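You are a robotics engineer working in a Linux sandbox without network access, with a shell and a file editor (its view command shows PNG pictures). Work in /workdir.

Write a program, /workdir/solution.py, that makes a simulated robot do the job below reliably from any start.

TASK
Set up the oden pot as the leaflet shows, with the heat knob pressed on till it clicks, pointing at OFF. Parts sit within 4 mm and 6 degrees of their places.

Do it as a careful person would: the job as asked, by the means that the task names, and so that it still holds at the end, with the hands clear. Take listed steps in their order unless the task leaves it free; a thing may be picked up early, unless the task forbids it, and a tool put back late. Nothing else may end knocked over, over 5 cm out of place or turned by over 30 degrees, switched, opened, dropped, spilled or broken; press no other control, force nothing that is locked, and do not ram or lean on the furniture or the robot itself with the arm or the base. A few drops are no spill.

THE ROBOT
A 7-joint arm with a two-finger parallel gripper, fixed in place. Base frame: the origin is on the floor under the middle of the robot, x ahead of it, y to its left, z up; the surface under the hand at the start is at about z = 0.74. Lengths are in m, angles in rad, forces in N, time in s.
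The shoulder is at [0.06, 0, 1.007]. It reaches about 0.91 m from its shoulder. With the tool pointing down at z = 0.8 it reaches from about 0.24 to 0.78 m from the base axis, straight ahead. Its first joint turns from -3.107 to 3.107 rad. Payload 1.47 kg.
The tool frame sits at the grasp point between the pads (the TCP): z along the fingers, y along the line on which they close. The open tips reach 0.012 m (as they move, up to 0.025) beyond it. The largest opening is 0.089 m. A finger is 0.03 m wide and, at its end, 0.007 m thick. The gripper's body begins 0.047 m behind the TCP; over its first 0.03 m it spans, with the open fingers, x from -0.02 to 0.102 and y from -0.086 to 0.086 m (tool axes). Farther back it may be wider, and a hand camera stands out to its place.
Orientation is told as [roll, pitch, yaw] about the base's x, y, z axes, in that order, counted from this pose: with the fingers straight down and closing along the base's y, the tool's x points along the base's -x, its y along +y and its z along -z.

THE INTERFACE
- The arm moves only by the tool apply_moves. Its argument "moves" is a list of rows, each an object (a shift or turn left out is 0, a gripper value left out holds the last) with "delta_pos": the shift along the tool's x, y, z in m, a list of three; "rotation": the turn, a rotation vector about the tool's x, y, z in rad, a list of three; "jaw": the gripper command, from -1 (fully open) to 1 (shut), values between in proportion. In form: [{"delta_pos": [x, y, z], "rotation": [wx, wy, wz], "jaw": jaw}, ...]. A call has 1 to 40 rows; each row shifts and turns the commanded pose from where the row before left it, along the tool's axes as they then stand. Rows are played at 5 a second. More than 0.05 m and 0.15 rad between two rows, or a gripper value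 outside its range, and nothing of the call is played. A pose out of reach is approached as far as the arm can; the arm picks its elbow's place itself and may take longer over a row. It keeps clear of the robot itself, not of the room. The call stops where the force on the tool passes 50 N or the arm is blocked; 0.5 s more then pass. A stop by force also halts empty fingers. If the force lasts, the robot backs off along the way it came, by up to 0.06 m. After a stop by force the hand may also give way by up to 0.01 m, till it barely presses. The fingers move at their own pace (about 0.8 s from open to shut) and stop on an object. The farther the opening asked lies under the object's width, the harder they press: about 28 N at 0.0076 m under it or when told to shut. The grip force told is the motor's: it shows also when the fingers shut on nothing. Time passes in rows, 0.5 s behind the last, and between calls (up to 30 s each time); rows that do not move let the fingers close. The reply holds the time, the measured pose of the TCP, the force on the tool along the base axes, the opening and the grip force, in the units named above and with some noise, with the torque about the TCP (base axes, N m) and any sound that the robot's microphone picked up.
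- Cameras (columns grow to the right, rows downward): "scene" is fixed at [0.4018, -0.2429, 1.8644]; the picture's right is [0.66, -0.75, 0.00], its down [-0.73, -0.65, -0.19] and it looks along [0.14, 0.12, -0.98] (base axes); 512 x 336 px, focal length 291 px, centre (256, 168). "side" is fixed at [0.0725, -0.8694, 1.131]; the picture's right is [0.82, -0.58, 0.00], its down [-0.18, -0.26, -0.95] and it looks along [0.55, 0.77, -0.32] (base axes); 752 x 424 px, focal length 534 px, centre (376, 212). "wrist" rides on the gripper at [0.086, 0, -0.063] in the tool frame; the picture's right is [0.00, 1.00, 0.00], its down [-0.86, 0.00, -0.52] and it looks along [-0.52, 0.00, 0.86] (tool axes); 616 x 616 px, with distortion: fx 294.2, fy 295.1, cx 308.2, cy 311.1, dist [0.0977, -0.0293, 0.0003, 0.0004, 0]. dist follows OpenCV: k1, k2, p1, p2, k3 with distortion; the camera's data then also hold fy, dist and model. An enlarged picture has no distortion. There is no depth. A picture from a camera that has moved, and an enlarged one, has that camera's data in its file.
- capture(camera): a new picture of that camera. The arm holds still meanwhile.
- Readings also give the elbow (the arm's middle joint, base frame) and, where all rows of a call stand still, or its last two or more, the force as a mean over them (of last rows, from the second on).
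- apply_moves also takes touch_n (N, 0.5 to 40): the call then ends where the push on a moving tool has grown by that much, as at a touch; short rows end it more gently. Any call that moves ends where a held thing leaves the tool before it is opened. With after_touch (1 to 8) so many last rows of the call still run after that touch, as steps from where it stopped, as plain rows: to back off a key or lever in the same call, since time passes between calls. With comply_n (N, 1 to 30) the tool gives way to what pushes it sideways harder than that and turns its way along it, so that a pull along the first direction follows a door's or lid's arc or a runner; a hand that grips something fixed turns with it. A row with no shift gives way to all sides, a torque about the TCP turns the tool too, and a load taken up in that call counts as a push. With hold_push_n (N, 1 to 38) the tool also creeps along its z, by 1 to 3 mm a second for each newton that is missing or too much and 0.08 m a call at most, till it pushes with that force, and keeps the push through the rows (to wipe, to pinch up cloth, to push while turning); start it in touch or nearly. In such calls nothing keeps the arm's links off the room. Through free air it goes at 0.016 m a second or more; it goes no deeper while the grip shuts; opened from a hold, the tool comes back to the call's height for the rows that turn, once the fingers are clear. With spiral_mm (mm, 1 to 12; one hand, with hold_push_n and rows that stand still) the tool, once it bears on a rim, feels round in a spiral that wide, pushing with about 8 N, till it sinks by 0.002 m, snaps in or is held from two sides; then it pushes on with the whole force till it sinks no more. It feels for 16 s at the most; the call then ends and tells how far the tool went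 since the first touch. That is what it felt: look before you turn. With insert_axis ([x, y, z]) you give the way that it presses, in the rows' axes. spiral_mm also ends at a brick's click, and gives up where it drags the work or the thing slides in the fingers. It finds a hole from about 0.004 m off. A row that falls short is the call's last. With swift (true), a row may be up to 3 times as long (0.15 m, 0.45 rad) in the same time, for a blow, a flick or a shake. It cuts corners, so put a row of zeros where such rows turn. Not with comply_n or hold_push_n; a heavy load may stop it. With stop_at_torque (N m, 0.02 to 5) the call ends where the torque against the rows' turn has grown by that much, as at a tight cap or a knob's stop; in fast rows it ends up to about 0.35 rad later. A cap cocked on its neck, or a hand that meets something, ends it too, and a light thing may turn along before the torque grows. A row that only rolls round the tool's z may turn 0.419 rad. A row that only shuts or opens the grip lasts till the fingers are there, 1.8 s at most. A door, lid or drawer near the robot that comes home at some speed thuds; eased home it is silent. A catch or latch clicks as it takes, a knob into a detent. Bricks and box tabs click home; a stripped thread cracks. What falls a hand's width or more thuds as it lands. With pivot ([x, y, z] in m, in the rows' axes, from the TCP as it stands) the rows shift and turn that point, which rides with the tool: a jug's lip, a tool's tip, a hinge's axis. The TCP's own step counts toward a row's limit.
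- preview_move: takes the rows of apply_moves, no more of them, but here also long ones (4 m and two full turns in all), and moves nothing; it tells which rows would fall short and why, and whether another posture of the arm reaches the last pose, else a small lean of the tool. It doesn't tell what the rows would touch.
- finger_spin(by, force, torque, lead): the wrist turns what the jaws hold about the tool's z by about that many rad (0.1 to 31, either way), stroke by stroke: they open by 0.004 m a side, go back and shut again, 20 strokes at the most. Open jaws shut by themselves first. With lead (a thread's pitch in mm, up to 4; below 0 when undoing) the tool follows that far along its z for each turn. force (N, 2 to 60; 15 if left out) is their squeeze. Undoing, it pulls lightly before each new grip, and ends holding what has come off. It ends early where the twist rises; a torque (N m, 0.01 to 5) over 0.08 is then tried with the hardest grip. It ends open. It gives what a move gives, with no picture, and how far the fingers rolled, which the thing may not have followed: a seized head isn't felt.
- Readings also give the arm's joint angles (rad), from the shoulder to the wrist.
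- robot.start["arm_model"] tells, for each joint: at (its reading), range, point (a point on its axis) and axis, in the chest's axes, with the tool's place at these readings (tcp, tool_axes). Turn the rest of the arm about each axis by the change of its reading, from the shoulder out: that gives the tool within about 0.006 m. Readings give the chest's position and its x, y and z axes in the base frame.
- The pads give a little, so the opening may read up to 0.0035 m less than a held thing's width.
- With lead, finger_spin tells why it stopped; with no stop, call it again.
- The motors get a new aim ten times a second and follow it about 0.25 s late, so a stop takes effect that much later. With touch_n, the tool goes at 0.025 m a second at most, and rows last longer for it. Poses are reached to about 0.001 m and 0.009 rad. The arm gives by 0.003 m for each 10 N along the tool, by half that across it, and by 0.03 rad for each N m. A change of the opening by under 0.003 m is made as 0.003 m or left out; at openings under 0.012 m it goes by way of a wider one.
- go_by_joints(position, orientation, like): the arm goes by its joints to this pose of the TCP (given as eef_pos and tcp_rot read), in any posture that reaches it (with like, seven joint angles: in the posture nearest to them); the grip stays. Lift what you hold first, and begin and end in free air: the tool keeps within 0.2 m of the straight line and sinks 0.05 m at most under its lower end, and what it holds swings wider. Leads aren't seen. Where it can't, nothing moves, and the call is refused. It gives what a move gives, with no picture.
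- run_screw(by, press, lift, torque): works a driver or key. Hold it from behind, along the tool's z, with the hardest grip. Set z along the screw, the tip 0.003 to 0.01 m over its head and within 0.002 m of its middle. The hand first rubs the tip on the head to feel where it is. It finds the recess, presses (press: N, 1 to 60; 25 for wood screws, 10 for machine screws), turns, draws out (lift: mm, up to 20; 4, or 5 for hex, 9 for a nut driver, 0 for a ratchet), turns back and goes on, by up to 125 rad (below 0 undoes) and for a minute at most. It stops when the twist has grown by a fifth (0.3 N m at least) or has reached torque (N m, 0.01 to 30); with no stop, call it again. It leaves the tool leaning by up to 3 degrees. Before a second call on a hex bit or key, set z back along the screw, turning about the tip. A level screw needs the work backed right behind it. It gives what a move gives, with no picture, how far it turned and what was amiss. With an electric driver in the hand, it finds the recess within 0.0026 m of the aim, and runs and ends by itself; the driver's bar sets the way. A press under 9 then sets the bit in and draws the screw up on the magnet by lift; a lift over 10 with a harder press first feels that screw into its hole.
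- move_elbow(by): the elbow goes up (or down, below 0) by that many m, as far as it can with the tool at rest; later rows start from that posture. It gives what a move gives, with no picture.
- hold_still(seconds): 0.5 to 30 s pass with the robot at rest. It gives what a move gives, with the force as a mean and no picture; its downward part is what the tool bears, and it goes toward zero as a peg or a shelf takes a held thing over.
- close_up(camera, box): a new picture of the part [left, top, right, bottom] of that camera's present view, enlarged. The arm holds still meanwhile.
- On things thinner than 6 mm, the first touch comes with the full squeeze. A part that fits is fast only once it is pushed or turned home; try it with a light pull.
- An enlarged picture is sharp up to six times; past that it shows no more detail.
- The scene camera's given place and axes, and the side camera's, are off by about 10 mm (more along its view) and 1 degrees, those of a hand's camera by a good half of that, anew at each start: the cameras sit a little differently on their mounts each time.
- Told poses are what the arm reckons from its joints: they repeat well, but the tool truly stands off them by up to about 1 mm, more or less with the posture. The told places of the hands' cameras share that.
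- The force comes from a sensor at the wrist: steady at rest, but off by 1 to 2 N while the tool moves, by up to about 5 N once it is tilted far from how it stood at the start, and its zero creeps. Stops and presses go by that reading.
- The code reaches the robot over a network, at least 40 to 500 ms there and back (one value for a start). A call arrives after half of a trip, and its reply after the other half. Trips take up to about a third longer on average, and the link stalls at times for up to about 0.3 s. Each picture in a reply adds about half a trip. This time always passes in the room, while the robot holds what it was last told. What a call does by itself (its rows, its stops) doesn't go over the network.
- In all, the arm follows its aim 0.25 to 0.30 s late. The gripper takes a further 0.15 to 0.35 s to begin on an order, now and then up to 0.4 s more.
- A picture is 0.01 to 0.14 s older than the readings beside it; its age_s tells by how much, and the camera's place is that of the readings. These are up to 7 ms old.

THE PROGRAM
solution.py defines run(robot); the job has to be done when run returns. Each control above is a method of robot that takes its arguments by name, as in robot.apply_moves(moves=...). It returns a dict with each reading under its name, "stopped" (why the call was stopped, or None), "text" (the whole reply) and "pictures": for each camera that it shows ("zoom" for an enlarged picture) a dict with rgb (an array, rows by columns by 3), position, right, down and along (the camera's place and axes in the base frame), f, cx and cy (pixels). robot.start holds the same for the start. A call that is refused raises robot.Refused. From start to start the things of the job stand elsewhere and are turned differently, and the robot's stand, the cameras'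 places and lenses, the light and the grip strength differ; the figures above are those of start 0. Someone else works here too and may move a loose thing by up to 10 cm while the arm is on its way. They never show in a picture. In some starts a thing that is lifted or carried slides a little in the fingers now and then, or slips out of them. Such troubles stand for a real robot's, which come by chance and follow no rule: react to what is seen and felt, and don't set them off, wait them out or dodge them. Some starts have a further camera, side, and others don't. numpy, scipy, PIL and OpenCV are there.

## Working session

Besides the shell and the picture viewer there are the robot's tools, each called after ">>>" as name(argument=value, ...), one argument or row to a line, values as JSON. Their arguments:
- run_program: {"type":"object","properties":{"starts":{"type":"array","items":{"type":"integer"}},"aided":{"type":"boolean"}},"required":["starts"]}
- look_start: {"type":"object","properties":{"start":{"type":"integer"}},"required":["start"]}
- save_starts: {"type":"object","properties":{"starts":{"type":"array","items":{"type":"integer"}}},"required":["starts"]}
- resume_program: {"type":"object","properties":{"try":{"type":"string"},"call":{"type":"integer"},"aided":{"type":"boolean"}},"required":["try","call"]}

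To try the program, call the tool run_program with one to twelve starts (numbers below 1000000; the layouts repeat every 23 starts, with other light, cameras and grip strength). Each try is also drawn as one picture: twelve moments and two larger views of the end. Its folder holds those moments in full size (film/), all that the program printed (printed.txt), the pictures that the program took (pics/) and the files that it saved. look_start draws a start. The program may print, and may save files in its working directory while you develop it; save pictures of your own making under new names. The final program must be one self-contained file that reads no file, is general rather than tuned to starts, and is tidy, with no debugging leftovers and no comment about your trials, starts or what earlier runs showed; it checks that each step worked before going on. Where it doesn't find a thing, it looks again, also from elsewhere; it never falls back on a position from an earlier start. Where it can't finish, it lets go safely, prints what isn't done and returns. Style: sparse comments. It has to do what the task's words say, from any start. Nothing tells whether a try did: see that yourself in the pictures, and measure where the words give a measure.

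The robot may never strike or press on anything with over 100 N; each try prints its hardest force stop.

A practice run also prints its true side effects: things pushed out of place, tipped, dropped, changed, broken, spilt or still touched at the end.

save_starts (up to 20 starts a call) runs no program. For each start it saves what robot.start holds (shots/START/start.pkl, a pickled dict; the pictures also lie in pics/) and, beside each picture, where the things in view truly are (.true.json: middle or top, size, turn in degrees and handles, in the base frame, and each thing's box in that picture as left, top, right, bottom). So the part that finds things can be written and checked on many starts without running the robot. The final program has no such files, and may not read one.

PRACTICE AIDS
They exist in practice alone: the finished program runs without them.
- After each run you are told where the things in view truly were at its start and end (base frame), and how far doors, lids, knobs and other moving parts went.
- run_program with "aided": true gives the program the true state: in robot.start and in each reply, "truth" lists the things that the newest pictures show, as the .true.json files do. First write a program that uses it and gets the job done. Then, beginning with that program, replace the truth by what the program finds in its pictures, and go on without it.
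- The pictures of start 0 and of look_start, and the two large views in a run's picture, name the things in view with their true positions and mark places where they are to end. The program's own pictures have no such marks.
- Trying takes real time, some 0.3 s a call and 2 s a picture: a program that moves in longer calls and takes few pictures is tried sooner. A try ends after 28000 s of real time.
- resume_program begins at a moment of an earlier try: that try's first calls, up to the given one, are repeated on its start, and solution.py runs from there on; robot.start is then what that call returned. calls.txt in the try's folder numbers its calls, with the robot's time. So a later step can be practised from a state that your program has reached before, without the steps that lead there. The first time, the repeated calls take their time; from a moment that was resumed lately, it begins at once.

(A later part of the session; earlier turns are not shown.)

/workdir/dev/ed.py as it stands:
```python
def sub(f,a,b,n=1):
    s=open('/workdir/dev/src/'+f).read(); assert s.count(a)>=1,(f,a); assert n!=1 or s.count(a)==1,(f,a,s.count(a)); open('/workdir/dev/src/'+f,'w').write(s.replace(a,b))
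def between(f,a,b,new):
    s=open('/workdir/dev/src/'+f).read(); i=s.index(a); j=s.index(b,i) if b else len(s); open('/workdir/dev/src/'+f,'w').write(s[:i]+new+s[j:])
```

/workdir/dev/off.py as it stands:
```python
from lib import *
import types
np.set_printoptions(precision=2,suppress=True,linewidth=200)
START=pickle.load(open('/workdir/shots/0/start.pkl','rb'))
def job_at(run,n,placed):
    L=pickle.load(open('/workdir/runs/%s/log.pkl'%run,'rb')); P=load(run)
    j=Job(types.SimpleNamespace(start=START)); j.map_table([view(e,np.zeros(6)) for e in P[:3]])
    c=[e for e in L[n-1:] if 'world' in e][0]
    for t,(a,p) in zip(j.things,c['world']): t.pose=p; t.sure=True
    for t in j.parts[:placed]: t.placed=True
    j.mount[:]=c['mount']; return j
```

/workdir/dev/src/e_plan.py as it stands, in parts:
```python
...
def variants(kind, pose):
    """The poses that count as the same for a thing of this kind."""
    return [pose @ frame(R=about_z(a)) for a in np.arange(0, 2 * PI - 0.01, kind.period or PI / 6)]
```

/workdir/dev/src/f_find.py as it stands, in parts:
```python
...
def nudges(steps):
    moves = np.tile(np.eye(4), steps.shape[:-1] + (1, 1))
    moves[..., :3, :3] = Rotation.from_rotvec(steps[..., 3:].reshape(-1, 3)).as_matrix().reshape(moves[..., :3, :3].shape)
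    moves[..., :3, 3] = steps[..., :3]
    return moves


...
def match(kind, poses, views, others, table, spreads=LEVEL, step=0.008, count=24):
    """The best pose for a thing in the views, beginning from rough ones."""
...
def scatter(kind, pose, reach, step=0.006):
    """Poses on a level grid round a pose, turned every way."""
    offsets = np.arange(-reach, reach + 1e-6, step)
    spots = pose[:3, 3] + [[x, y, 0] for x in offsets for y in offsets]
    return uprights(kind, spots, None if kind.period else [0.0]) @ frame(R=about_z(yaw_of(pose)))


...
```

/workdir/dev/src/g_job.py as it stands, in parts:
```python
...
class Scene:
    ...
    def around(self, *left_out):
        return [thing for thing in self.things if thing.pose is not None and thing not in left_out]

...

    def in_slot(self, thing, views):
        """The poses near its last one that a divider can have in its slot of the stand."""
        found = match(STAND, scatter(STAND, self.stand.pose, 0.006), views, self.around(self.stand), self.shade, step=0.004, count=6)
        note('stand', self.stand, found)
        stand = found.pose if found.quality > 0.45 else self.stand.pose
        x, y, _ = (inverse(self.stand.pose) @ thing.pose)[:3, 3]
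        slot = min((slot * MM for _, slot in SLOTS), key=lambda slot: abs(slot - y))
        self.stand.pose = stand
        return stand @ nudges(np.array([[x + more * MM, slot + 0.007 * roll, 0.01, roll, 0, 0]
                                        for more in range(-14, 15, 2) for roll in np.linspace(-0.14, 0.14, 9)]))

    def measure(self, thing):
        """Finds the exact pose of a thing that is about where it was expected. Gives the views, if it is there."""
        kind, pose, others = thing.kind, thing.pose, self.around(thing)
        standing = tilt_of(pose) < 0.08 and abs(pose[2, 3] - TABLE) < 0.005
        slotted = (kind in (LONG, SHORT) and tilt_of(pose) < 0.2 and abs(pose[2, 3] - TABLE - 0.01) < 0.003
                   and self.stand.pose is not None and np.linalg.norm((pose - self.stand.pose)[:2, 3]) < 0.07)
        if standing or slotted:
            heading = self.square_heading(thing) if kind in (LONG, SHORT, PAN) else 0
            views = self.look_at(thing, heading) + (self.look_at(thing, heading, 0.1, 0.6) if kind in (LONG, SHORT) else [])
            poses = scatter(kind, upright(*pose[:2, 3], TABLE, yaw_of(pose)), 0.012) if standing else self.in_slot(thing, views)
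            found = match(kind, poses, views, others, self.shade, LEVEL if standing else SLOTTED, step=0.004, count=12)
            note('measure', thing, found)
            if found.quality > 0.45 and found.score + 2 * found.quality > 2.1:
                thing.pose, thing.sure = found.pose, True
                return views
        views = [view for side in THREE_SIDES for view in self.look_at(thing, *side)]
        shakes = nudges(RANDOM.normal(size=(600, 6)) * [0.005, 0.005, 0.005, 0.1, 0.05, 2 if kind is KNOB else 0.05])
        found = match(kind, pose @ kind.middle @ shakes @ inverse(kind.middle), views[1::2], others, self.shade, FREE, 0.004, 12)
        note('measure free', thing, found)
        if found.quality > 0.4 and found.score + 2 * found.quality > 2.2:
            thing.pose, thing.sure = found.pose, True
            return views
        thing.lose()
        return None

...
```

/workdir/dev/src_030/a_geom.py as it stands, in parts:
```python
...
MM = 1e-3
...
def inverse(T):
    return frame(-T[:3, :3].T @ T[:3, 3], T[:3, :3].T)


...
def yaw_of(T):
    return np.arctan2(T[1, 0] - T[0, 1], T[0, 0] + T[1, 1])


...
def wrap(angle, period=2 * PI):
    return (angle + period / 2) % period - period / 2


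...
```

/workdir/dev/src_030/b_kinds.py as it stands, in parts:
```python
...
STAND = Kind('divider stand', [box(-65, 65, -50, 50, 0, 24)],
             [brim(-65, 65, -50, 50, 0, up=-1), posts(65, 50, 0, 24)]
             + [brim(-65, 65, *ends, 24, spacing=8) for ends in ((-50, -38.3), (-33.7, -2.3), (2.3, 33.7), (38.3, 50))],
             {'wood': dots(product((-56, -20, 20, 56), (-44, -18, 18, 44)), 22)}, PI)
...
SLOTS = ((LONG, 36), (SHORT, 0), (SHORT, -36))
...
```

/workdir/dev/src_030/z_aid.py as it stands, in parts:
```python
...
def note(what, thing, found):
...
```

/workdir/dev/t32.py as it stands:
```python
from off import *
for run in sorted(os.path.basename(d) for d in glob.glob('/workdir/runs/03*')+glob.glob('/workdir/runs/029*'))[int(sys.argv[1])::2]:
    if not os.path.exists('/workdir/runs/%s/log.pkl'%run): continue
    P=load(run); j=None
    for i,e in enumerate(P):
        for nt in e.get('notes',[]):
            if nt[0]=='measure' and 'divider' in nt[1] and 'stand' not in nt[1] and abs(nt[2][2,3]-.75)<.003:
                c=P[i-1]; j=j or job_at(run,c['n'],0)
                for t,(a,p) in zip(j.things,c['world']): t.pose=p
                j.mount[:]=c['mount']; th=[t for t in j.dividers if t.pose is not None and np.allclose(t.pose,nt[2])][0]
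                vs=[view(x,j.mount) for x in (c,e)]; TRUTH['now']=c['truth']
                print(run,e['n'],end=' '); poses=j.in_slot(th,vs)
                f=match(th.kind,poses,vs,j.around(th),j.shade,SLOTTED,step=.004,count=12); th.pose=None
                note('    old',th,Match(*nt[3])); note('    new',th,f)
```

```bash
cd /workdir/dev; python - <<'E'
from ed import *
between('g_job.py','    def in_slot(','    def measure(','''    def in_slot(self, thing, views):
        """The poses near its last one that a divider can have in its slot of the stand."""
        before = self.stand.pose
        found = match(STAND, scatter(STAND, before, 0.024), views, self.around(self.stand, *self.dividers), self.shade, step=0.004, count=8)
        note('stand', self.stand, found)
        if found.quality > 0.45:
            self.stand.pose = min(variants(STAND, found.pose), key=lambda T: abs(wrap(yaw_of(T) - yaw_of(before))))
        x, y, _ = (inverse(before) @ thing.pose)[:3, 3]
        slot = min((slot * MM for _, slot in SLOTS), key=lambda slot: abs(slot - y))
        return self.stand.pose @ nudges(np.array([[x + more * MM, slot + 0.007 * roll, 0.01, roll, 0, 0]
                                                  for more in range(-14, 15, 2) for roll in np.linspace(-0.14, 0.14, 9)]))

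''')
sub('g_job.py','self.around(self.stand, *self.dividers), self.shade, step=0.004, count=8','self.around(self.stand), self.shade, step=0.004, count=8')
E
cat lib.py | head -50; sh build.sh; (timeout 550 python t32.py 0 > o0.txt 2>&1 & timeout 550 python t32.py 1 > o1.txt 2>&1; wait); cat o0.txt o1.txt | cut -c1-150
```

```text
import pickle,glob,os,sys,types,json,time
import cv2,numpy as np
sys.path.insert(0,'/workdir/dev')
from mont import mont
SRC=[f for f in sorted(os.listdir('/workdir/dev/src')) if f[0] in 'abcdefg' and f.endswith('.py')]+['z_aid.py']
for f in SRC: exec(compile(open('/workdir/dev/src/'+f).read(),f,'exec'))
def load(run):
    d='/workdir/runs/'+run; L=pickle.load(open(d+'/log.pkl','rb'))
    F=sorted([f for f in glob.glob(d+'/pics/*.png') if not os.path.basename(f).startswith('000')],key=lambda f:int(os.path.basename(f).split('_')[0]))
    P=[e for e in L if 'pic' in e]; F=F[-len(P):]; assert len(P)==len(F),(len(P),len(F))
    last=None
    for i,(e,f) in enumerate(zip(P,F)):
        e['file']=f; e['i']=i
        if e['call']=='capture': last=e
        elif 'truth' in last: e['truth']=last['truth']
        if 'hold' in last: e['hold']=last['hold']
    return P
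def tool_of(a): return frame(a['eef_pos'],Rotation.from_euler('xyz',a['tcp_rot']).as_matrix()@np.diag([-1.,1,-1]))
def view(e,mount):
    p=dict(e['pic'],rgb=cv2.imread(e['file'])[:,:,::-1].copy()); return View(p,mount,tool_of(e['arm']),e['arm']['width'])
def im(e,txt=None):
    a=cv2.imread(e['file']); cv2.putText(a,txt or '%d %s'%(e['i'],e['tag']),(5,20),0,.6,(0,255,255),2); return a
def show(I,n,s=1,f='a'): mont(I,n,f'/workdir/pics/{f}.png',s)
KINDS=[HEATER,STAND,KNOB,PAN,LONG,SHORT,BASKET,PIERCED,PLAIN,WARMER,MUSTARD]
def resting(pose,z=1e-5,tilt=1e-5): return pose,np.array([.02,.02,z,tilt,tilt,.3])
def draw(v,kind,pose,others=(),img=None,col=(0,255,0)):
    img=v.rgb[:,:,::-1].copy() if img is None else img
    for u in v.project(apply(pose,v.shown(kind,pose,others)[:,:3])): cv2.circle(img,(int(u[0]*16),int(u[1]*16)),18,col,-1,cv2.LINE_AA,4)
    return img
def rectify(v,T,x0,x1,z0,z1,res,y=0,ax=(0,2)):
    a,b=np.meshgrid(np.arange(x0,x1,res)+res/2,np.arange(z1,z0,-res)-res/2); X=np.full(a.shape+(3,),float(y)); X[...,ax[0]]=a; X[...,ax[1]]=b
    u=v.project(apply(T,X*MM)).astype(np.float32); im=cv2.remap(v.rgb,u[...,0],u[...,1],cv2.INTER_LINEAR)[:,:,::-1].copy()
    k=10 if res<.6 else 50
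    for x in range(int(np.ceil(x0/k))*k,int(x1),k):
        cv2.line(im,(int((x-x0)/res),0),(int((x-x0)/res),6),(0,255,255),1); cv2.putText(im,str(x),(int((x-x0)/res)-8,16),0,.33,(0,255,255),1)
    for z in range(int(np.ceil(z0/k))*k,int(z1),k):
        cv2.line(im,(0,int((z1-z)/res)),(6,int((z1-z)/res)),(0,255,255),1); cv2.putText(im,str(z),(8,int((z1-z)/res)+4),0,.33,(0,255,255),1)
    return im
029_start230 173 0/-1 divider stand: stand s1.70 q0.82 moved [-0.3 -0.1 -0. ] err [-0.6  0.4 -0. ] y0.5 t0/0
0/-1 long divider:     old s1.43 q0.61 err [-0.5  0.8 -0.1] y0.6 t4/4
0/-1 long divider:     new s1.42 q0.60 err [-0.6  0.5 -0.2] y0.6 t4/4
029_start230 206 0/-1 divider stand: stand s2.44 q0.91 moved [-0.2  0.1 -0. ] err [-0.6  0.6 -0. ] y0.4 t0/0
0/-1 short divider:     old s1.44 q0.81 err [-0.   0.4  0.1] y0.4 t4/4
0/-1 short divider:     new s1.49 q0.81 err [-0.8  0.1 -0. ] y0.4 t4/4
029_start230 235 0/-1 divider stand: stand s2.34 q0.92 moved [ 0.5  0.4 -0. ] err [-0.9 -0.1 -0. ] y-0.2 t0/0
0/-1 short divider:     old s1.29 q0.95 err [-0.3  0.5  0.2] y-0.1 t0/0
0/-1 short divider:     new s1.33 q0.95 err [-0.8  0.2 -0.1] y-0.1 t0/0
029_start232 122 0/-1 divider stand: stand s2.08 q0.84 moved [ 0.3  0.  -0. ] err [-0.1 -0.4 -0. ] y-0.1 t0/0
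0/-1 long divider:     old s1.61 q0.61 err [ 0.2 -0.2 -0.1] y-0.0 t4/4
0/-1 long divider:     new s1.63 q0.62 err [-0.1 -0.  -0.2] y-0.0 t4/4
029_start232 151 0/-1 divider stand: stand s2.50 q0.93 moved [ 0.2  0.2 -0. ] err [-0.1 -0.2 -0. ] y-0.0 t0/0
0/-1 short divider:     old s1.50 q0.66 err [ 0.4 -0.2 -0. ] y-0.1 t4/4
0/-1 short divider:     new s1.53 q0.66 err [-0.4  0.3 -0.2] y-0.1 t4/4
029_start232 180 0/-1 divider stand: stand s2.51 q0.95 moved [ 0.2  0.1 -0. ] err [-0.2 -0.3 -0. ] y-0.1 t0/0
0/-1 short divider:     old s1.61 q0.72 err [ 0.1 -0.8  0.1] y-0.1 t4/4
0/-1 short divider:     new s1.58 q0.75 err [-0.5 -0.5 -0.2] y-0.1 t4/4
029_start237 120 0/-1 divider stand: stand s2.01 q0.93 moved [ 0.7 -0.2 -0. ] err [ 0.5 -0.3 -0. ] y0.1 t0/0
0/-1 long divider:     old s1.55 q0.59 err [-0.1 -0.3 -0.1] y0.1 t4/4
0/-1 long divider:     new s1.47 q0.59 err [ 0.1 -1.  -0.2] y0.1 t4/4
029_start237 151 0/-1 divider stand: stand s2.20 q0.92 moved [ 2.7  1.5 -0. ] err [ 0.5 -0.6 -0. ] y0.1 t0/0
0/-1 short divider:     old s1.76 q0.91 err [ 0.3 -0.5  0.1] y0.1 t0/0
0/-1 short divider:     new s1.77 q0.91 err [ 0.4 -0.9 -0.1] y0.1 t0/0
029_start237 184 0/-1 divider stand: stand s2.07 q0.93 moved [-0.3 -0.9 -0. ] err [ 0.4 -1.  -0. ] y0.1 t0/0
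0/-1 short divider:     old s1.57 q0.97 err [0.6 0.6 0.1] y0.1 t0/0
0/-1 short divider:     new s1.71 q0.97 err [ 0.6 -0.1 -0.1] y0.1 t0/0
030_start236 141 0/-1 divider stand: stand s1.93 q0.82 moved [ 1.4  1.1 -0. ] err [ 0.1 -1.4 -0. ] y-0.3 t0/0
0/-1 long divider:     old s1.51 q0.60 err [ 0.3 -1.3 -0.2] y-0.2 t4/4
0/-1 long divider:     new s1.54 q0.60 err [ 0.3 -1.3 -0.1] y-0.2 t4/4
030_start236 174 0/-1 divider stand: stand s2.55 q0.88 moved [ 1.5  1.3 -0. ] err [ 0.2 -1.1 -0. ] y-0.3 t0/0
0/-1 short divider:     old s1.64 q0.79 err [ 0.  -1.6 -0.1] y-0.3 t4/4
0/-1 short divider:     new s1.60 q0.80 err [ 0.  -1.6 -0. ] y-0.3 t4/4
030_start236 202 0/-1 divider stand: stand s2.13 q0.90 moved [ 1.5  2.1 -0. ] err [ 0.3 -0.3 -0. ] y-0.1 t0/0
0/-1 short divider:     old s1.74 q0.83 err [ 0.4 -0.1 -0.1] y-0.2 t4/4
0/-1 short divider:     new s1.67 q0.84 err [ 0.4 -0.1 -0. ] y-0.2 t4/4
030_start241 125 0/-1 divider stand: stand s1.46 q0.82 moved [-0.2 -0.3 -0. ] err [-0.2  0.2 -0. ] y-0.2 t0/0
0/-1 long divider:     old s1.39 q0.74 err [-0.6 -0.4 -0. ] y-0.2 t4/4
0/-1 long divider:     new s1.40 q0.74 err [-0.6 -0.4 -0.1] y-0.2 t4/4
030_start241 154 0/-1 divider stand: stand s2.42 q0.95 moved [ 0.1 -0.4 -0. ] err [ 0.1  0.1 -0. ] y-0.2 t0/0
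0/-1 short divider:     old s1.50 q0.90 err [-0.  -0.3  0.1] y-0.2 t4/4
0/-1 short divider:     new s1.52 q0.90 err [-0.  -0.3  0.1] y-0.2 t4/4
030_start241 207 0/-1 divider stand: stand s2.47 q0.95 moved [ 0.2 -0.3 -0. ] err [ 0.2  0.2 -0. ] y-0.2 t0/0
0/-1 short divider:     old s1.46 q0.89 err [-0.4  0.2  0.1] y-0.2 t4/4
0/-1 short divider:     new s1.41 q0.88 err [-0.5  0.2  0.1] y-0.2 t4/4
030_start243 111 0/-1 divider stand: stand s2.19 q0.92 moved [-0.6  0.2 -0. ] err [ 0.5 -0.2 -0. ] y-0.5 t0/0
0/-1 long divider:     old s1.60 q0.66 err [0.1 0.2 0.1] y-0.5 t4/4
0/-1 long divider:     new s1.56 q0.66 err [0.1 0.2 0.1] y-0.5 t4/4
030_start243 139 0/-1 divider stand: stand s2.03 q0.90 moved [ 1.4 -0.1 -0. ] err [ 0.6  0.5 -0. ] y0.2 t0/0
0/-1 short divider:     old s1.59 q0.93 err [0.9 0.4 0.3] y0.1 t0/0
0/-1 short divider:     new s1.55 q0.93 err [0.9 0.5 0.3] y0.1 t0/0
030_start243 168 0/-1 divider stand: stand s2.10 q0.86 moved [ 1.6 -0.2 -0. ] err [ 0.7  0.4 -0. ] y0.2 t0/0
0/-1 short divider:     old s1.69 q0.96 err [ 0.4 -0.   0.3] y0.1 t0/0
0/-1 short divider:     new s1.11 q0.96 err [ 0.4 -0.   0.3] y0.1 t0/0
031_start248 152 0/-1 divider stand: stand s1.52 q0.70 moved [0.9 1.7 0. ] err [-0.7 -1.2  0. ] y-0.1 t0/0
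0/-1 long divider:     old s1.49 q0.59 err [-1.4 -1.7 -0. ] y-0.2 t4/4
0/-1 long divider:     new s1.54 q0.59 err [-1.4 -1.9  0. ] y-0.2 t4/4
031_start248 183 0/-1 divider stand: stand s2.12 q0.79 moved [1.3 1.4 0. ] err [-0.3 -1.4  0. ] y-0.1 t0/0
0/-1 short divider:     old s1.64 q0.92 err [-3.   9.7  0.6] y-0.2 t16/4 <<<
0/-1 short divider:     new s1.09 q0.69 err [-0.4 -1.7  0. ] y-0.1 t4/4
031_start248 390 0/-1 divider stand: stand s2.54 q0.85 moved [ 1.9 28.4 -0. ] err [-0.7 -1.5 -0. ] y0.2 t0/0
0/-1 short divider:     old s0.74 q0.68 err [ 2.6 10.3  0.6] y-0.0 t7/8 <<<
0/-1 short divider:     new s0.64 q0.67 err [ 2.5 10.3 -0.2] y0.1 t7/8 <<<
031_start248 490 0/-1 divider stand: stand s2.24 q0.91 moved [ 0.1 -0.1 -0. ] err [-1.  -1.4 -0. ] y0.2 t0/0
0/-1 short divider:     old s1.00 q0.62 err [-1.9 -1.7 -0.2] y-2.0 t9/8
0/-1 short divider:     new s1.08 q0.82 err [-1.3 -0.9  0. ] y0.1 t7/8
029_start231 120 0/-1 divider stand: stand s1.72 q0.83 moved [-1.1  0.7 -0. ] err [-0.2 -0.2 -0. ] y-0.4 t0/0
0/-1 long divider:     old s1.43 q0.78 err [ 0.4 -0.2  0.1] y-0.3 t4/4
0/-1 long divider:     new s1.40 q0.78 err [-0.2  0.3 -0. ] y-0.3 t4/4
029_start231 148 0/-1 divider stand: stand s2.51 q0.94 moved [-0.4  0.5 -0. ] err [ 0.6 -0.4 -0. ] y0.4 t0/0
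0/-1 short divider:     old s1.43 q0.90 err [0.8 0.4 0.1] y0.5 t4/4
0/-1 short divider:     new s1.44 q0.89 err [0.5 0.5 0. ] y0.5 t4/4
029_start231 185 0/-1 divider stand: stand s2.55 q0.94 moved [-0.5  0.7 -0. ] err [ 0.5 -0.2 -0. ] y0.5 t0/0
0/-1 short divider:     old s1.45 q0.92 err [ 1.1 -0.3  0.2] y0.5 t4/4
0/-1 short divider:     new s1.44 q0.93 err [ 0.4  0.2 -0.2] y0.5 t4/4
029_start236 129 0/-1 divider stand: stand s2.18 q0.86 moved [ 0.1  0.7 -0. ] err [ 0.2 -1.5 -0. ] y-0.4 t0/0
0/-1 long divider:     old s1.52 q0.59 err [ 0.2 -1.7 -0.1] y-0.3 t4/4
0/-1 long divider:     new s1.47 q0.59 err [ 0.6 -1.4 -0.2] y-0.3 t4/4
029_start236 157 0/-1 divider stand: stand s2.48 q0.86 moved [ 0.2  1.3 -0. ] err [ 0.2 -0.9 -0. ] y-0.4 t0/0
0/-1 short divider:     old s1.65 q0.81 err [-0.4 -2.   0. ] y-0.3 t4/4
0/-1 short divider:     new s1.61 q0.81 err [ 0.1 -1.1 -0.2] y-0.3 t4/4
029_start236 186 0/-1 divider stand: stand s2.19 q0.81 moved [-0.5  1.2 -0. ] err [ 0.6 -1.  -0. ] y0.2 t0/0
0/-1 short divider:     old s1.76 q0.97 err [ 0.  -1.9  0.5] y0.2 t3/4
0/-1 short divider:     new s1.80 q0.96 err [ 0.5 -1.5  0.1] y0.3 t3/4
029_start238 129 0/-1 divider stand: stand s1.72 q0.63 moved [ 1.4  0.  -0. ] err [-1.1  0.7 -0. ] y0.3 t0/0
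0/-1 long divider:     old s1.51 q0.57 err [-2.3  0.3 -0.2] y0.3 t4/4
0/-1 long divider:     new s1.49 q0.57 err [-1.2  0.3 -0.2] y0.3 t4/4
029_start238 170 0/-1 divider stand: stand s1.72 q0.90 moved [ 0.1 -0.  -0. ] err [-1.4  0.7 -0. ] y0.5 t0/0
0/-1 short divider:     old s1.36 q0.89 err [-2.2  0.8  0.1] y0.5 t3/4
0/-1 short divider:     new s1.33 q0.89 err [-1.6  0.9 -0.2] y0.4 t3/4
029_start238 208 0/-1 divider stand: stand s2.30 q0.78 moved [-1.7  0.5 -0. ] err [-2.2  1.2 -0. ] y0.4 t0/0
0/-1 short divider:     old s1.13 q0.92 err [-2.6  0.3  0. ] y-0.4 t0/0
0/-1 short divider:     new s1.68 q0.93 err [-2.1  0.6 -0.2] y-0.4 t0/0
030_start240 138 0/-1 divider stand: stand s2.20 q0.83 moved [-0.6 -1.1 -0. ] err [ 0.6  0.8 -0. ] y-0.3 t0/0
0/-1 long divider:     old s1.55 q0.56 err [0.4 0.7 0.1] y-0.3 t4/4
0/-1 long divider:     new s1.53 q0.56 err [0.4 0.7 0.1] y-0.3 t4/4
030_start240 169 0/-1 divider stand: stand s2.64 q0.87 moved [ 1.4 -1.3 -0. ] err [ 0.6  0.6 -0. ] y-0.3 t0/0
0/-1 short divider:     old s1.44 q0.70 err [ 0.4  0.8 -0. ] y-0.3 t4/4
0/-1 short divider:     new s1.44 q0.69 err [0.4 0.8 0. ] y-0.3 t4/4
030_start240 209 0/-1 divider stand: stand s2.41 q0.93 moved [ 1.3 -0.8 -0. ] err [ 0.5  1.1 -0. ] y-0.3 t0/0
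0/-1 short divider:     old s1.60 q0.78 err [ 0.4  0.8 -0.1] y-0.3 t4/5
0/-1 short divider:     new s1.60 q0.78 err [ 0.4  0.8 -0. ] y-0.3 t4/5
030_start242 116 0/-1 divider stand: stand s2.28 q0.78 moved [0.2 0.1 0. ] err [-0.9  0.4  0. ] y-0.2 t0/0
0/-1 long divider:     old s1.55 q0.61 err [-0.8  0.8  0. ] y-0.1 t4/4
0/-1 long divider:     new s1.52 q0.61 err [-0.9  0.8 -0. ] y-0.1 t4/4
030_start242 144 0/-1 divider stand: stand s2.54 q0.87 moved [ 0.5 -0.1 -0. ] err [-0.5  0.2 -0. ] y-0.0 t0/0
0/-1 short divider:     old s1.53 q0.82 err [-0.8  0.6  0.1] y-0.0 t4/4
0/-1 short divider:     new s1.53 q0.82 err [-0.8  0.6  0.1] y-0.0 t4/4
030_start242 174 0/-1 divider stand: stand s2.36 q0.94 moved [ 0.5 -0.2 -0. ] err [-0.5  0.1 -0. ] y0.0 t0/0
0/-1 short divider:     old s1.10 q0.79 err [0.  0.5 0. ] y0.0 t4/4
0/-1 short divider:     new s1.01 q0.79 err [-0.   0.5 -0. ] y0.0 t4/4
031_start245 130 0/-1 divider stand: stand s1.56 q0.68 moved [ 0.8  0.1 -0. ] err [-0.3  0.2 -0. ] y0.3 t0/0
0/-1 long divider:     old s1.44 q0.91 err [-3.8  7.3  0.4] y0.3 t11/4 <<<
0/-1 long divider:     new s1.20 q0.55 err [-0.5  0.3  0.1] y0.3 t4/4
031_start245 312 0/-1 divider stand: stand s2.22 q0.88 moved [-0.8 15.9  0. ] err [-0.9  0.1  0. ] y0.1 t0/0
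0/-1 short divider:     old s1.55 q0.87 err [-1.   0.1  0.1] y0.3 t8/8
0/-1 short divider:     new s0.74 q0.68 err [-0.6 12.1 -0.2] y0.1 t8/8 <<<
031_start245 317 0/-1 divider stand: stand s1.95 q0.77 moved [-0.7 15.9 -0. ] err [-0.8  0.  -0. ] y0.1 t0/0
0/-1 short divider:     old s1.53 q0.90 err [-0.8 -0.4  0.4] y0.2 t7/8
0/-1 short divider:     new s1.59 q0.93 err [-0.8 -0.4 -0.2] y0.1 t8/8
031_start245 347 0/-1 divider stand: stand s2.13 q0.86 moved [-0.8 16.2 -0. ] err [-0.9  0.4 -0. ] y0.1 t0/0
0/-1 short divider:     old s1.64 q0.90 err [-0.9  0.5 -0.1] y0.3 t8/8
0/-1 short divider:     new s1.66 q0.93 err [-0.8  0.4 -0.2] y0.1 t8/8
031_start245 375 0/-1 divider stand: stand s2.35 q0.90 moved [-1.1 16.1 -0. ] err [-0.2  0.2 -0. ] y-0.1 t0/0
0/-1 short divider:     old s1.68 q0.90 err [-1.2  0.1 -0.2] y0.0 t8/8
0/-1 short divider:     new s1.57 q0.91 err [-1.2  0.1 -0.2] y-0.0 t8/8
031_start247 121 0/-1 divider stand: stand s2.26 q0.84 moved [-0.2  0.  -0. ] err [-0.5 -0.5 -0. ] y0.2 t0/0
0/-1 long divider:     old s1.47 q0.58 err [ 0.1 -0.5  0. ] y0.3 t4/4
0/-1 long divider:     new s1.43 q0.58 err [ 0.1 -0.5  0. ] y0.3 t4/4
031_start247 149 0/-1 divider stand: stand s2.17 q0.88 moved [ 1.4  0.2 -0. ] err [ 0.1 -0.4 -0. ] y0.3 t0/0
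0/-1 short divider:     old s1.43 q0.84 err [-0.1 -0.5  0.2] y0.3 t0/0
0/-1 short divider:     new s1.42 q0.85 err [-0.1 -0.5  0.2] y0.3 t0/0
031_start247 186 0/-1 divider stand: stand s2.21 q0.88 moved [ 1.6  0.4 -0. ] err [ 0.3 -0.1 -0. ] y0.3 t0/0
0/-1 short divider:     old s1.40 q0.93 err [ 0.5 -0.7  0.2] y0.3 t0/0
0/-1 short divider:     new s1.34 q0.93 err [ 0.5 -0.7  0.2] y0.3 t0/0
031_start249 116 0/-1 divider stand: stand s2.00 q0.82 moved [-0.5  0.1 -0. ] err [ 0.1 -0.6  0. ] y0.1 t0/0
0/-1 long divider:     old s1.56 q0.63 err [0.7 0.  0.1] y0.1 t4/4
0/-1 long divider:     new s1.50 q0.63 err [ 0.6  0.1 -0. ] y0.1 t4/4
031_start249 142 0/-1 divider stand: stand s2.33 q0.90 moved [ 0.1 -0.  -0. ] err [ 0.7 -0.7 -0. ] y0.1 t0/0
0/-1 short divider:     old s1.48 q0.79 err [ 0.4 -0.3  0. ] y0.2 t4/4
0/-1 short divider:     new s1.52 q0.80 err [ 0.4 -0.3  0. ] y0.2 t4/4
031_start249 169 0/-1 divider stand: stand s2.55 q0.93 moved [ 0.2  0.2 -0. ] err [ 0.8 -0.5  0. ] y0.1 t0/0
0/-1 short divider:     old s0.90 q0.89 err [ 1.6 11.2  0.3] y0.1 t16/8 <<<
0/-1 short divider:     new s1.26 q0.71 err [ 0.9 -0.6  0. ] y0.2 t8/8
031_start249 372 0/-1 divider stand: stand s2.26 q0.95 moved [-3.7  5.3 -0. ] err [ 0.8 -0.4 -0. ] y-0.4 t0/0
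0/-1 short divider:     old s1.21 q0.74 err [0.4 0.4 0.3] y-0.4 t7/7
0/-1 short divider:     new s1.53 q0.75 err [ 0.4  0.4 -0.1] y-0.4 t7/7
```

```bash
cd /workdir/dev; python - <<'E'
from ed import *
between('g_job.py','    def in_slot(','    def measure(','''    def in_slot(self, thing, views):
        """The poses that a divider can have in its slot of the stand."""
        before = self.stand.pose
        found = match(STAND, scatter(STAND, before, 0.024), views, self.around(self.stand), self.shade, step=0.004, count=8)
        note('stand', self.stand, found)
        if found.quality > 0.45:
            self.stand.pose = min(variants(STAND, found.pose), key=lambda T: abs(wrap(yaw_of(T) - yaw_of(before))))
        x, y, _ = (inverse(before) @ thing.pose)[:3, 3]
        slot = min((slot * MM for _, slot in SLOTS), key=lambda slot: abs(slot - y))
        return self.stand.pose @ nudges(np.array([[x + more * MM, slot + 0.007 * roll, 0.01, roll, 0, 0]
                                                  for more in range(-32, 33, 2) for roll in np.linspace(-0.14, 0.14, 9)]))

''')
E
sh build.sh; (timeout 550 python t32.py 0 > o0.txt 2>&1 & timeout 550 python t32.py 1 > o1.txt 2>&1; wait); cat o0.txt o1.txt | grep -c new; cat o0.txt o1.txt | grep -B2 'new.*<<<' | cut -c1-150;  cat o0.txt o1.txt | grep -A2 -E '245 312|248 390' | cut -c1-150
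```

```text
49
031_start248 390 0/-1 divider stand: stand s2.54 q0.85 moved [ 1.9 28.4 -0. ] err [-0.7 -1.5 -0. ] y0.2 t0/0
0/-1 short divider:     old s0.74 q0.68 err [ 2.6 10.3  0.6] y-0.0 t7/8 <<<
0/-1 short divider:     new s1.27 q0.86 err [-1.  -1.1  0.1] y0.1 t7/8
--
031_start245 312 0/-1 divider stand: stand s2.22 q0.88 moved [-0.8 15.9  0. ] err [-0.9  0.1  0. ] y0.1 t0/0
0/-1 short divider:     old s1.55 q0.87 err [-1.   0.1  0.1] y0.3 t8/8
0/-1 short divider:     new s1.60 q0.92 err [-0.9  0.  -0. ] y0.1 t8/8
```

```bash
cd /workdir/dev; (timeout 570 python t30.py 0 > o0.txt 2>&1 & timeout 570 python t30.py 1 > o1.txt 2>&1; wait); cat o0.txt o1.txt | sort -n | cut -c1-200
```

```text
0 hea:0.0 inn:0.0 lon:0.1 sho:0.8 sho:0.8 tof:0.7 pie:0.1 pla:0.0 sak:0.0 mus:0.8
1 hea:R0.0e2.83 inn:0.0 lon:0.0 sho:0.7 sho:0.5 tof:0.0 pie:0.3 pla:0.0 sak:0.0 mus:R0.0e2.71
2 hea:0.0 inn:0.0 lon:0.1e2.80 sho:0.5 sho:0.8 tof:0.0 pie:0.0e2.78 pla:0.3 sak:0.0e2.86 mus:0.0
3 hea:0.0 inn:0.0 lon:0.1 sho:0.8 sho:0.8 tof:R0.1 pie:0.0 pla:0.0 sak:0.0 mus:0.0
4 hea:0.4 inn:0.0 lon:0.2 sho:0.7 sho:0.7 tof:R0.0 pie:0.1 pla:0.0 sak:0.0 mus:0.0
5 hea:0.0 inn:0.0 lon:0.1 sho:0.5 sho:0.8 tof:NONE(0,0s) pie:0.0 pla:0.2 sak:0.0 mus:0.8
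6 hea:0.2 inn:0.0 lon:0.1 sho:0.8 sho:0.6 tof:0.4 pie:0.6 pla:0.0 sak:0.8e2.70 mus:R0.0
7 hea:0.1 inn:0.0 lon:0.5 sho:0.8 sho:0.8 tof:0.0 pie:0.0 pla:0.0 sak:0.0 mus:R0.0
8 hea:0.0 inn:0.0 lon:0.1 sho:0.7 sho:0.5 tof:0.1 pie:0.0 pla:R0.0 sak:0.0 mus:R0.0
9 hea:0.0e2.87 inn:0.0 lon:0.1 sho:0.5 sho:0.8 tof:R0.0 pie:0.0 pla:0.0 sak:0.0 mus:R0.0e2.96
10 hea:R0.2 inn:0.0 lon:0.3 sho:0.8 sho:0.8 tof:R0.0 pie:0.0 pla:0.6 sak:0.0 mus:0.0
11 hea:0.0e2.76 inn:0.0 lon:0.0 sho:0.7 sho:0.5 tof:0.2 pie:R0.5 pla:R0.0 sak:0.0 mus:R0.3
12 hea:0.0 inn:0.0 lon:0.2 sho:0.5 sho:0.7 tof:R0.0 pie:0.0 pla:0.0 sak:0.0e2.70 mus:0.4
13 hea:0.6 inn:0.0 lon:0.3 sho:0.7 sho:0.7 tof:0.0 pie:0.0 pla:0.1 sak:0.0 mus:0.0
14 hea:0.0e2.79 inn:0.0 lon:0.0 sho:0.5 sho:0.5 tof:0.0 pie:0.1 pla:0.1 sak:0.2 mus:0.2e2.91
15 hea:0.0 inn:0.0 lon:0.0 sho:0.5 sho:0.5 tof:0.0 pie:0.3 pla:0.3 sak:0.4 mus:0.8
16 hea:0.0 inn:0.0 lon:0.5 sho:0.5 sho:0.6 tof:0.1 pie:0.0 pla:0.0 sak:0.0 mus:R0.0
17 hea:0.0 inn:0.0 lon:0.3 sho:0.6 sho:0.8 tof:R0.6 pie:0.0 pla:0.0 sak:0.0 mus:0.0
18 hea:0.0 inn:0.0 lon:0.1 sho:0.5 sho:0.7 tof:NONE(0,0s) pie:0.1 pla:R0.0 sak:0.0 mus:R0.0
19 hea:0.0e2.97 inn:0.0 lon:0.2 sho:0.5 sho:0.7 tof:R0.0e2.75 pie:R0.5 pla:0.0 sak:0.0 mus:0.6
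20 hea:0.4 inn:0.0 lon:0.0 sho:0.5 sho:0.7 tof:0.2 pie:0.0 pla:0.8 sak:0.2 mus:R0.0
21 hea:R0.2 inn:0.0 lon:0.0 sho:0.7 sho:0.7 tof:R0.6 pie:0.0 pla:0.0 sak:0.0 mus:R0.0
22 hea:0.1 inn:0.0 lon:0.1 sho:0.7 sho:0.5 tof:R0.6 pie:0.0 pla:0.9 sak:0.0 mus:R0.0
```

```bash
cd /workdir/dev; diff t30.py t31.py; timeout 500 python t31.py 2>&1 | cut -c1-200; python -c "
for s in (230,245,246,247,248,249,5,18): print(s,s%23)"; ls /workdir/runs | tr '\n' ' '
```

```text
13,14c13,14
< for i in range(int(sys.argv[1]),23,2):
<     j=Job(types.SimpleNamespace(start=START)); j.outline,j.spots,j.fences=base.outline,base.spots,base.fences
---
> for i in (5,18,19,9,15):
>     j=Job(types.SimpleNamespace(start=START)); j.outline,j.spots,j.fences=base.outline,base.spots,[]
5 hea:0.0 inn:0.0 lon:0.1 sho:0.5 sho:0.8 tof:R(474,2s)0.0 pie:0.0 pla:0.2 sak:0.0 mus:0.8
18 hea:0.0 inn:0.0 lon:0.1 sho:0.5 sho:0.7 tof:R0.1 pie:0.1 pla:R(300,2s)0.0 sak:0.0 mus:R0.0
19 hea:0.0e2.97 inn:0.0 lon:0.2 sho:0.5 sho:0.7 tof:R0.0e2.75 pie:R0.5 pla:0.0 sak:0.0 mus:0.6
9 hea:0.0e2.87 inn:0.0 lon:0.1 sho:0.5 sho:0.8 tof:R0.0 pie:0.0 pla:0.0 sak:0.0 mus:R0.0e2.96
15 hea:0.0 inn:0.0 lon:0.0 sho:0.5 sho:0.5 tof:0.0 pie:0.3 pla:0.3 sak:0.4 mus:0.8
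230 0
245 15
246 16
247 17
248 18
249 19
5 5
18 18
015_start10 015_start2 015_start3 015_start5 015_start6 015_start9 016_start10 016_start2 016_start3 016_start5 016_start8 016_start9 017_start11 017_start12 017_start13 017_start6 018_start12 018_start3 019_start14 019_start15 020_start16 020_start17 020_start18 020_start19 021_start17 022_start17 023_start19 024_start19 025_start16 026_start19 027_start19 028_start230 028_start231 028_start232 028_start233 028_start234 028_start235 029_start230 029_start231 029_start232 029_start236 029_start237 029_start238 030_start236 030_start240 030_start241 030_start242 030_start243 031_start245 031_start246 031_start247 031_start248 031_start249 
```

```bash
cd /workdir/runs; grep -H -E 'spiral|lower h|TROUBLE' 02[89]*/dev.txt 03*/dev.txt | grep -v '031_start249.*tofu' | sed 's/  */ /g' | cut -c1-190 | head -120
```

```text
028_start230/dev.txt:52/17 heat knob: TROUBLE it slipped out of the fingers
028_start230/dev.txt:89/24 heat knob: lower h 8.3 f [-1.06 0.25 0.45]
028_start230/dev.txt:141/34 inner pan: lower h 42.8 f [-1.98 0.3 2.35]
028_start230/dev.txt:143/34 inner pan: spiral [-2.8 -0.81 -0.35] t: 242.8 eef_pos: [0.5567, -0.0687, 0.8365] tcp_rot: [0.016, -0.003, 1.482] force: [-0.4, -2.1, 2.7] mean force: [-0.17, 0.59
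028_start231/dev.txt:58/18 heat knob: lower h 9.1 f [-0.06 -0.07 0.09]
028_start231/dev.txt:102/28 inner pan: lower h 7.5 f [-0.04 0.36 3.75]
028_start231/dev.txt:197/49 short divider: lower h 16.1 f [-0.8 0.44 3.12]
028_start231/dev.txt:230/56 tofu basket: lower h 7.0 f [-0.19 0.05 3.45]
028_start232/dev.txt:115/32 inner pan: lower h 42.5 f [-1.13 0.21 0.94]
028_start232/dev.txt:139/38 long divider: TROUBLE it slipped out of the fingers
028_start233/dev.txt:194/50 short divider: lower h 67.7 f [-0.17 -0.06 2.86]
028_start233/dev.txt:196/50 short divider: spiral [ 1.2 1.66 67.55] t: 330.0 eef_pos: [0.5288, 0.0977, 0.8899] tcp_rot: [-0.002, 0.01, -3.068] force: [0.0, 1.0, 4.9] mean force: [-0.52, 0.26
028_start233/dev.txt:201/50 short divider: lower h 67.4 f [-0.95 -0.34 -0.74]
028_start233/dev.txt:204/50 short divider: lower h 67.7 f [-0.89 -1.15 -0.99]
028_start233/dev.txt:207/50 short divider: lower h 67.6 f [-0.99 -0.88 -0.97]
028_start233/dev.txt:210/50 short divider: lower h 67.6 f [ 0.14 0. -1.09]
028_start233/dev.txt:213/50 short divider: lower h 67.2 f [-0.09 -0.66 -1.32]
028_start233/dev.txt:216/50 short divider: lower h 67.2 f [-0.17 -0.79 -1.25]
028_start233/dev.txt:219/50 short divider: lower h 67.2 f [-1.61 -0.74 -0.82]
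028_start233/dev.txt:222/50 short divider: lower h 67.4 f [-1.27 -1. -1.01]
028_start233/dev.txt:223/50 short divider: spiral [-0.1 -1.3 67.25] t: 373.6 eef_pos: [0.5287, 0.0964, 0.8896] tcp_rot: [-0.004, 0.011, -3.049] force: [-1.6, 0.4, 5.8] mean force: [-0.45, 0.
028_start233/dev.txt:228/50 short divider: lower h 67.3 f [ 0.96 0.4 -1.39]
028_start233/dev.txt:231/50 short divider: lower h 67.2 f [ 0.6 -0.45 -1.41]
028_start233/dev.txt:234/50 short divider: lower h 67.2 f [ 0.75 -0.39 -1.44]
028_start233/dev.txt:237/50 short divider: lower h 67.2 f [ 0.34 -0.32 -1.45]
028_start233/dev.txt:240/50 short divider: lower h 67.2 f [ 0.66 -0.23 -1.45]
028_start233/dev.txt:243/50 short divider: lower h 67.2 f [ 0.75 -0.22 -1.56]
028_start233/dev.txt:246/50 short divider: lower h 67.2 f [ 0.22 -0.16 -1.37]
028_start233/dev.txt:249/50 short divider: lower h 67.2 f [-0.32 -0.44 -1.18]
028_start233/dev.txt:257/51 short divider: lower h 67.2 f [ 0.13 -0.02 2.79]
028_start233/dev.txt:259/51 short divider: spiral [ 1.2 -0.26 67.05] t: 427.3 eef_pos: [0.5289, 0.0959, 0.8894] tcp_rot: [-0.005, 0.009, -3.045] force: [0.1, 2.0, 4.9] mean force: [-0.35, 0.
028_start233/dev.txt:264/51 short divider: lower h 67.1 f [-0.15 -1.06 -0.78]
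028_start233/dev.txt:267/51 short divider: lower h 66.9 f [-0.6 -1.3 -0.39]
028_start233/dev.txt:270/51 short divider: lower h 67.1 f [-0.17 -1.02 -0.73]
028_start233/dev.txt:273/51 short divider: lower h 67.1 f [-0.85 -1.32 -0.52]
028_start233/dev.txt:276/51 short divider: lower h 67.1 f [-0.16 -1.18 -0.77]
028_start233/dev.txt:279/51 short divider: lower h 67.1 f [-0.78 -1.29 -0.56]
028_start233/dev.txt:282/51 short divider: lower h 66.9 f [-0.61 -1.13 -0.42]
028_start233/dev.txt:285/51 short divider: lower h 66.8 f [-0.64 -1.09 -0.58]
028_start233/dev.txt:286/51 short divider: spiral [-0.9 -1.1 66.55] t: 471.1 eef_pos: [0.528, 0.0948, 0.8889] tcp_rot: [0.002, 0.009, -3.058] force: [-2.3, -0.1, 6.9] mean force: [-0.33, 0.4
028_start233/dev.txt:291/51 short divider: lower h 66.6 f [ 2.12 1.23 -2.3 ]
028_start233/dev.txt:294/51 short divider: lower h 66.8 f [ 1.94 0.51 -2.79]
028_start233/dev.txt:297/51 short divider: lower h 66.6 f [ 0.98 0.16 -2.23]
028_start233/dev.txt:300/51 short divider: lower h 67.0 f [ 1.55 0.44 -2.76]
028_start233/dev.txt:303/51 short divider: lower h 66.8 f [ 0.99 0.38 -2.55]
028_start233/dev.txt:306/51 short divider: lower h 66.8 f [ 1.03 0.24 -2.44]
028_start233/dev.txt:309/51 short divider: lower h 66.8 f [ 1.42 0.31 -2.53]
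028_start233/dev.txt:312/51 short divider: lower h 66.4 f [ 1.56 0.41 -2.64]
028_start233/dev.txt:320/52 short divider: lower h 66.7 f [0.38 0.45 2.89]
028_start233/dev.txt:322/52 short divider: spiral [ 0.39 0.67 66.35] t: 525.0 eef_pos: [0.5278, 0.0966, 0.8887] tcp_rot: [-0.009, 0.009, -3.06] force: [-1.1, 1.7, 4.9] mean force: [-0.57, 0.
028_start233/dev.txt:327/52 short divider: lower h 66.5 f [ 0.02 0.21 -1.27]
028_start233/dev.txt:330/52 short divider: lower h 66.4 f [ 0.31 -0.6 -1.17]
028_start233/dev.txt:333/52 short divider: lower h 66.4 f [-0.11 -0.61 -1.12]
028_start233/dev.txt:336/52 short divider: lower h 66.4 f [-0.55 -0.83 -1.03]
028_start233/dev.txt:339/52 short divider: lower h 66.4 f [-0.64 -0.98 -0.89]
028_start233/dev.txt:342/52 short divider: lower h 66.4 f [-0.56 -0.95 -0.82]
028_start233/dev.txt:345/52 short divider: lower h 66.3 f [-0.22 -0.63 -0.88]
028_start233/dev.txt:348/52 short divider: lower h 66.3 f [-0.69 -0.7 -0.77]
028_start233/dev.txt:349/52 short divider: spiral [ 0.4 -0.4 66.15] t: 568.3 eef_pos: [0.5282, 0.0962, 0.8885] tcp_rot: [0.0, 0.012, -3.055] force: [0.1, 1.1, 5.0] mean force: [-0.79, 0.5, 5
028_start233/dev.txt:354/52 short divider: lower h 66.2 f [ 0.66 -0.1 -1.91]
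028_start233/dev.txt:357/52 short divider: lower h 65.9 f [-0.67 -1.71 -0.52]
028_start233/dev.txt:360/52 short divider: lower h 66.2 f [-0.14 -0.8 -1.58]
028_start233/dev.txt:363/52 short divider: lower h 66.1 f [-0.02 -0.74 -1.74]
028_start233/dev.txt:366/52 short divider: lower h 66.1 f [-0.6 -0.76 -1.46]
028_start233/dev.txt:369/52 short divider: lower h 65.9 f [-0.55 -0.85 -1.43]
028_start233/dev.txt:372/52 short divider: lower h 66.2 f [-0.68 -1.11 -1.46]
028_start233/dev.txt:375/52 short divider: lower h 66.3 f [-0.52 -0.97 -1.56]
028_start233/dev.txt:375/52 short divider: TROUBLE it does not go in
028_start233/dev.txt:383/53 short divider: lower h 5.1 f [-0.19 0.48 1.99]
028_start234/dev.txt:229/55 short divider: lower h 77.8 f [-0.27 0.24 0.18]
028_start234/dev.txt:232/55 short divider: lower h 15.0 f [-1.01 0.04 3.21]
028_start234/dev.txt:262/62 short divider: lower h 30.1 f [-0.06 -0.14 0.15]
028_start234/dev.txt:265/62 short divider: lower h 29.1 f [ 0.1 -0.01 -0.04]
028_start234/dev.txt:268/62 short divider: lower h 23.6 f [0.41 0.02 1.17]
028_start234/dev.txt:271/62 short divider: lower h 23.0 f [ 0.8 -0.18 0.11]
028_start234/dev.txt:274/62 short divider: lower h 20.5 f [ 0.45 -0.21 0.46]
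028_start234/dev.txt:277/62 short divider: lower h 18.9 f [-0.5 -0.76 0.35]
028_start234/dev.txt:280/62 short divider: lower h 16.9 f [ 0.42 -0.36 -0.08]
028_start234/dev.txt:283/62 short divider: lower h 11.9 f [ 0.04 -0.17 -0.07]
028_start234/dev.txt:379/84 pierced lid: lower h 5.1 f [ 0.24 -0.04 1.44]
028_start234/dev.txt:382/84 pierced lid: lower h 3.7 f [-0.08 -0.12 2.72]
028_start234/dev.txt:384/84 pierced lid: spiral [ 1.2 0.54 -1.17] t: 712.6 eef_pos: [0.5383, 0.1, 0.8699] tcp_rot: [0.016, -0.005, 1.513] force: [-4.1, -1.6, 5.3] mean force: [-0.77, -1.59, 
028_start234/dev.txt:417/93 plain lid: TROUBLE it slipped out of the fingers
028_start235/dev.txt:85/26 heat knob: lower h 8.8 f [0.91 0.43 1.79]
028_start235/dev.txt:87/26 heat knob: spiral [ 0.12 0.89 -0.72] t: 147.2 eef_pos: [0.5005, -0.2326, 0.8405] tcp_rot: [-0.005, 0.014, 0.494] force: [-0.2, 0.2, 2.6] mean force: [1.64, 1.23, 4
028_start235/dev.txt:136/36 inner pan: lower h 54.0 f [-0.93 0.07 1.32]
028_start235/dev.txt:139/36 inner pan: lower h 51.0 f [-0.74 0.12 -0.15]
028_start235/dev.txt:142/36 inner pan: lower h 12.0 f [0.07 0.22 1.62]
028_start235/dev.txt:271/69 tofu basket: TROUBLE it has been moved
029_start230/dev.txt:99/28 inner pan: lower h 56.6 f [-0.73 -0.19 3.43]
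029_start230/dev.txt:101/28 inner pan: spiral [-0.49 -1.93 56.05] t: 180.6 eef_pos: [0.5592, -0.07, 0.8929] tcp_rot: [-0.002, 0.003, 1.445] force: [-0.3, -4.5, 0.9] mean force: [-0.47, 0.06,
029_start230/dev.txt:106/28 inner pan: lower h 56.0 f [-0.91 0.46 -0.82]
029_start230/dev.txt:109/28 inner pan: lower h 56.1 f [-1.23 0.27 -0.98]
029_start230/dev.txt:112/28 inner pan: lower h 56.3 f [ 1.33 -0.04 -1.84]
029_start230/dev.txt:115/28 inner pan: lower h 56.2 f [ 0.97 -0.13 -1.25]
029_start230/dev.txt:118/28 inner pan: lower h 56.1 f [ 1.38 0.04 -1.24]
029_start230/dev.txt:121/28 inner pan: lower h 56.1 f [ 1. -0.16 -1.16]
029_start230/dev.txt:124/28 inner pan: lower h 56.1 f [-1.33 1.3 -0.08]
029_start230/dev.txt:127/28 inner pan: lower h 56.1 f [ 0.58 0.94 -1.12]
029_start230/dev.txt:128/28 inner pan: spiral [-0.5 -0.4 12.05] t: 227.4 eef_pos: [0.5587, -0.0704, 0.8489] tcp_rot: [0.03, -0.036, 1.45] force: [0.6, 1.2, -0.1] mean force: [-0.07, -1.78, 0
029_start230/dev.txt:133/28 inner pan: lower h 11.7 f [-1.38 0.87 0.01]
029_start230/dev.txt:136/28 inner pan: lower h 9.8 f [-3.56 2.18 0.44]
029_start230/dev.txt:139/28 inner pan: lower h 9.5 f [-3.61 -1.2 1.23]
029_start230/dev.txt:142/28 inner pan: lower h 9.4 f [-2.87 -1.7 1.61]
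029_start231/dev.txt:170/44 short divider: lower h 63.7 f [0.14 1.6 1.12]
029_start231/dev.txt:173/44 short divider: lower h 62.5 f [-0.37 2.7 0.61]
029_start231/dev.txt:203/51 short divider: lower h 65.5 f [-0.3 2.6 0.75]
029_start231/dev.txt:206/51 short divider: lower h 65.0 f [-0.73 3.68 2.76]
029_start231/dev.txt:208/51 short divider: spiral [-0.45 2.82 3.05] t: 374.1 eef_pos: [0.55, -0.0754, 0.8254] tcp_rot: [0.021, -0.056, 1.723] force: [-0.6, -0.3, 0.6] mean force: [-0.35, 0.2
029_start231/dev.txt:213/51 short divider: lower h 3.1 f [-0.43 0.16 3.27]
029_start232/dev.txt:58/18 heat knob: lower h 8.5 f [-1.99 0.39 2.18]
029_start232/dev.txt:60/18 heat knob: spiral [-5.23 1.64 0.01] t: 123.5 eef_pos: [0.4688, 0.0471, 0.8411] tcp_rot: [-0.019, 0.042, 2.745] force: [12.2, 1.6, 1.0] mean force: [0.26, 0.13, 4.6
029_start232/dev.txt:109/28 inner pan: lower h 40.9 f [-0.34 1.06 -0.09]
029_start232/dev.txt:312/74 plain lid: lower h 4.5 f [-0.13 -0.22 0.25]
029_start236/dev.txt:109/30 inner pan: lower h 45.8 f [-0.34 0.04 -0.14]
029_start236/dev.txt:112/30 inner pan: lower h 43.1 f [0.56 2.36 3.63]
029_start236/dev.txt:114/30 inner pan: spiral [ 0.37 2.83 -0.05] t: 177.5 eef_pos: [0.4611, -0.135, 0.8368] tcp_rot: [-0.009, -0.012, 2.993] force: [-0.4, -0.6, -2.3] mean force: [0.02, 0.79
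029_start236/dev.txt:232/58 tofu basket: TROUBLE it slipped out of the fingers
029_start236/dev.txt:256/67 tofu basket: TROUBLE the hand cannot get at it
029_start236/dev.txt:283/76 tofu basket: TROUBLE the hand cannot get at it
```

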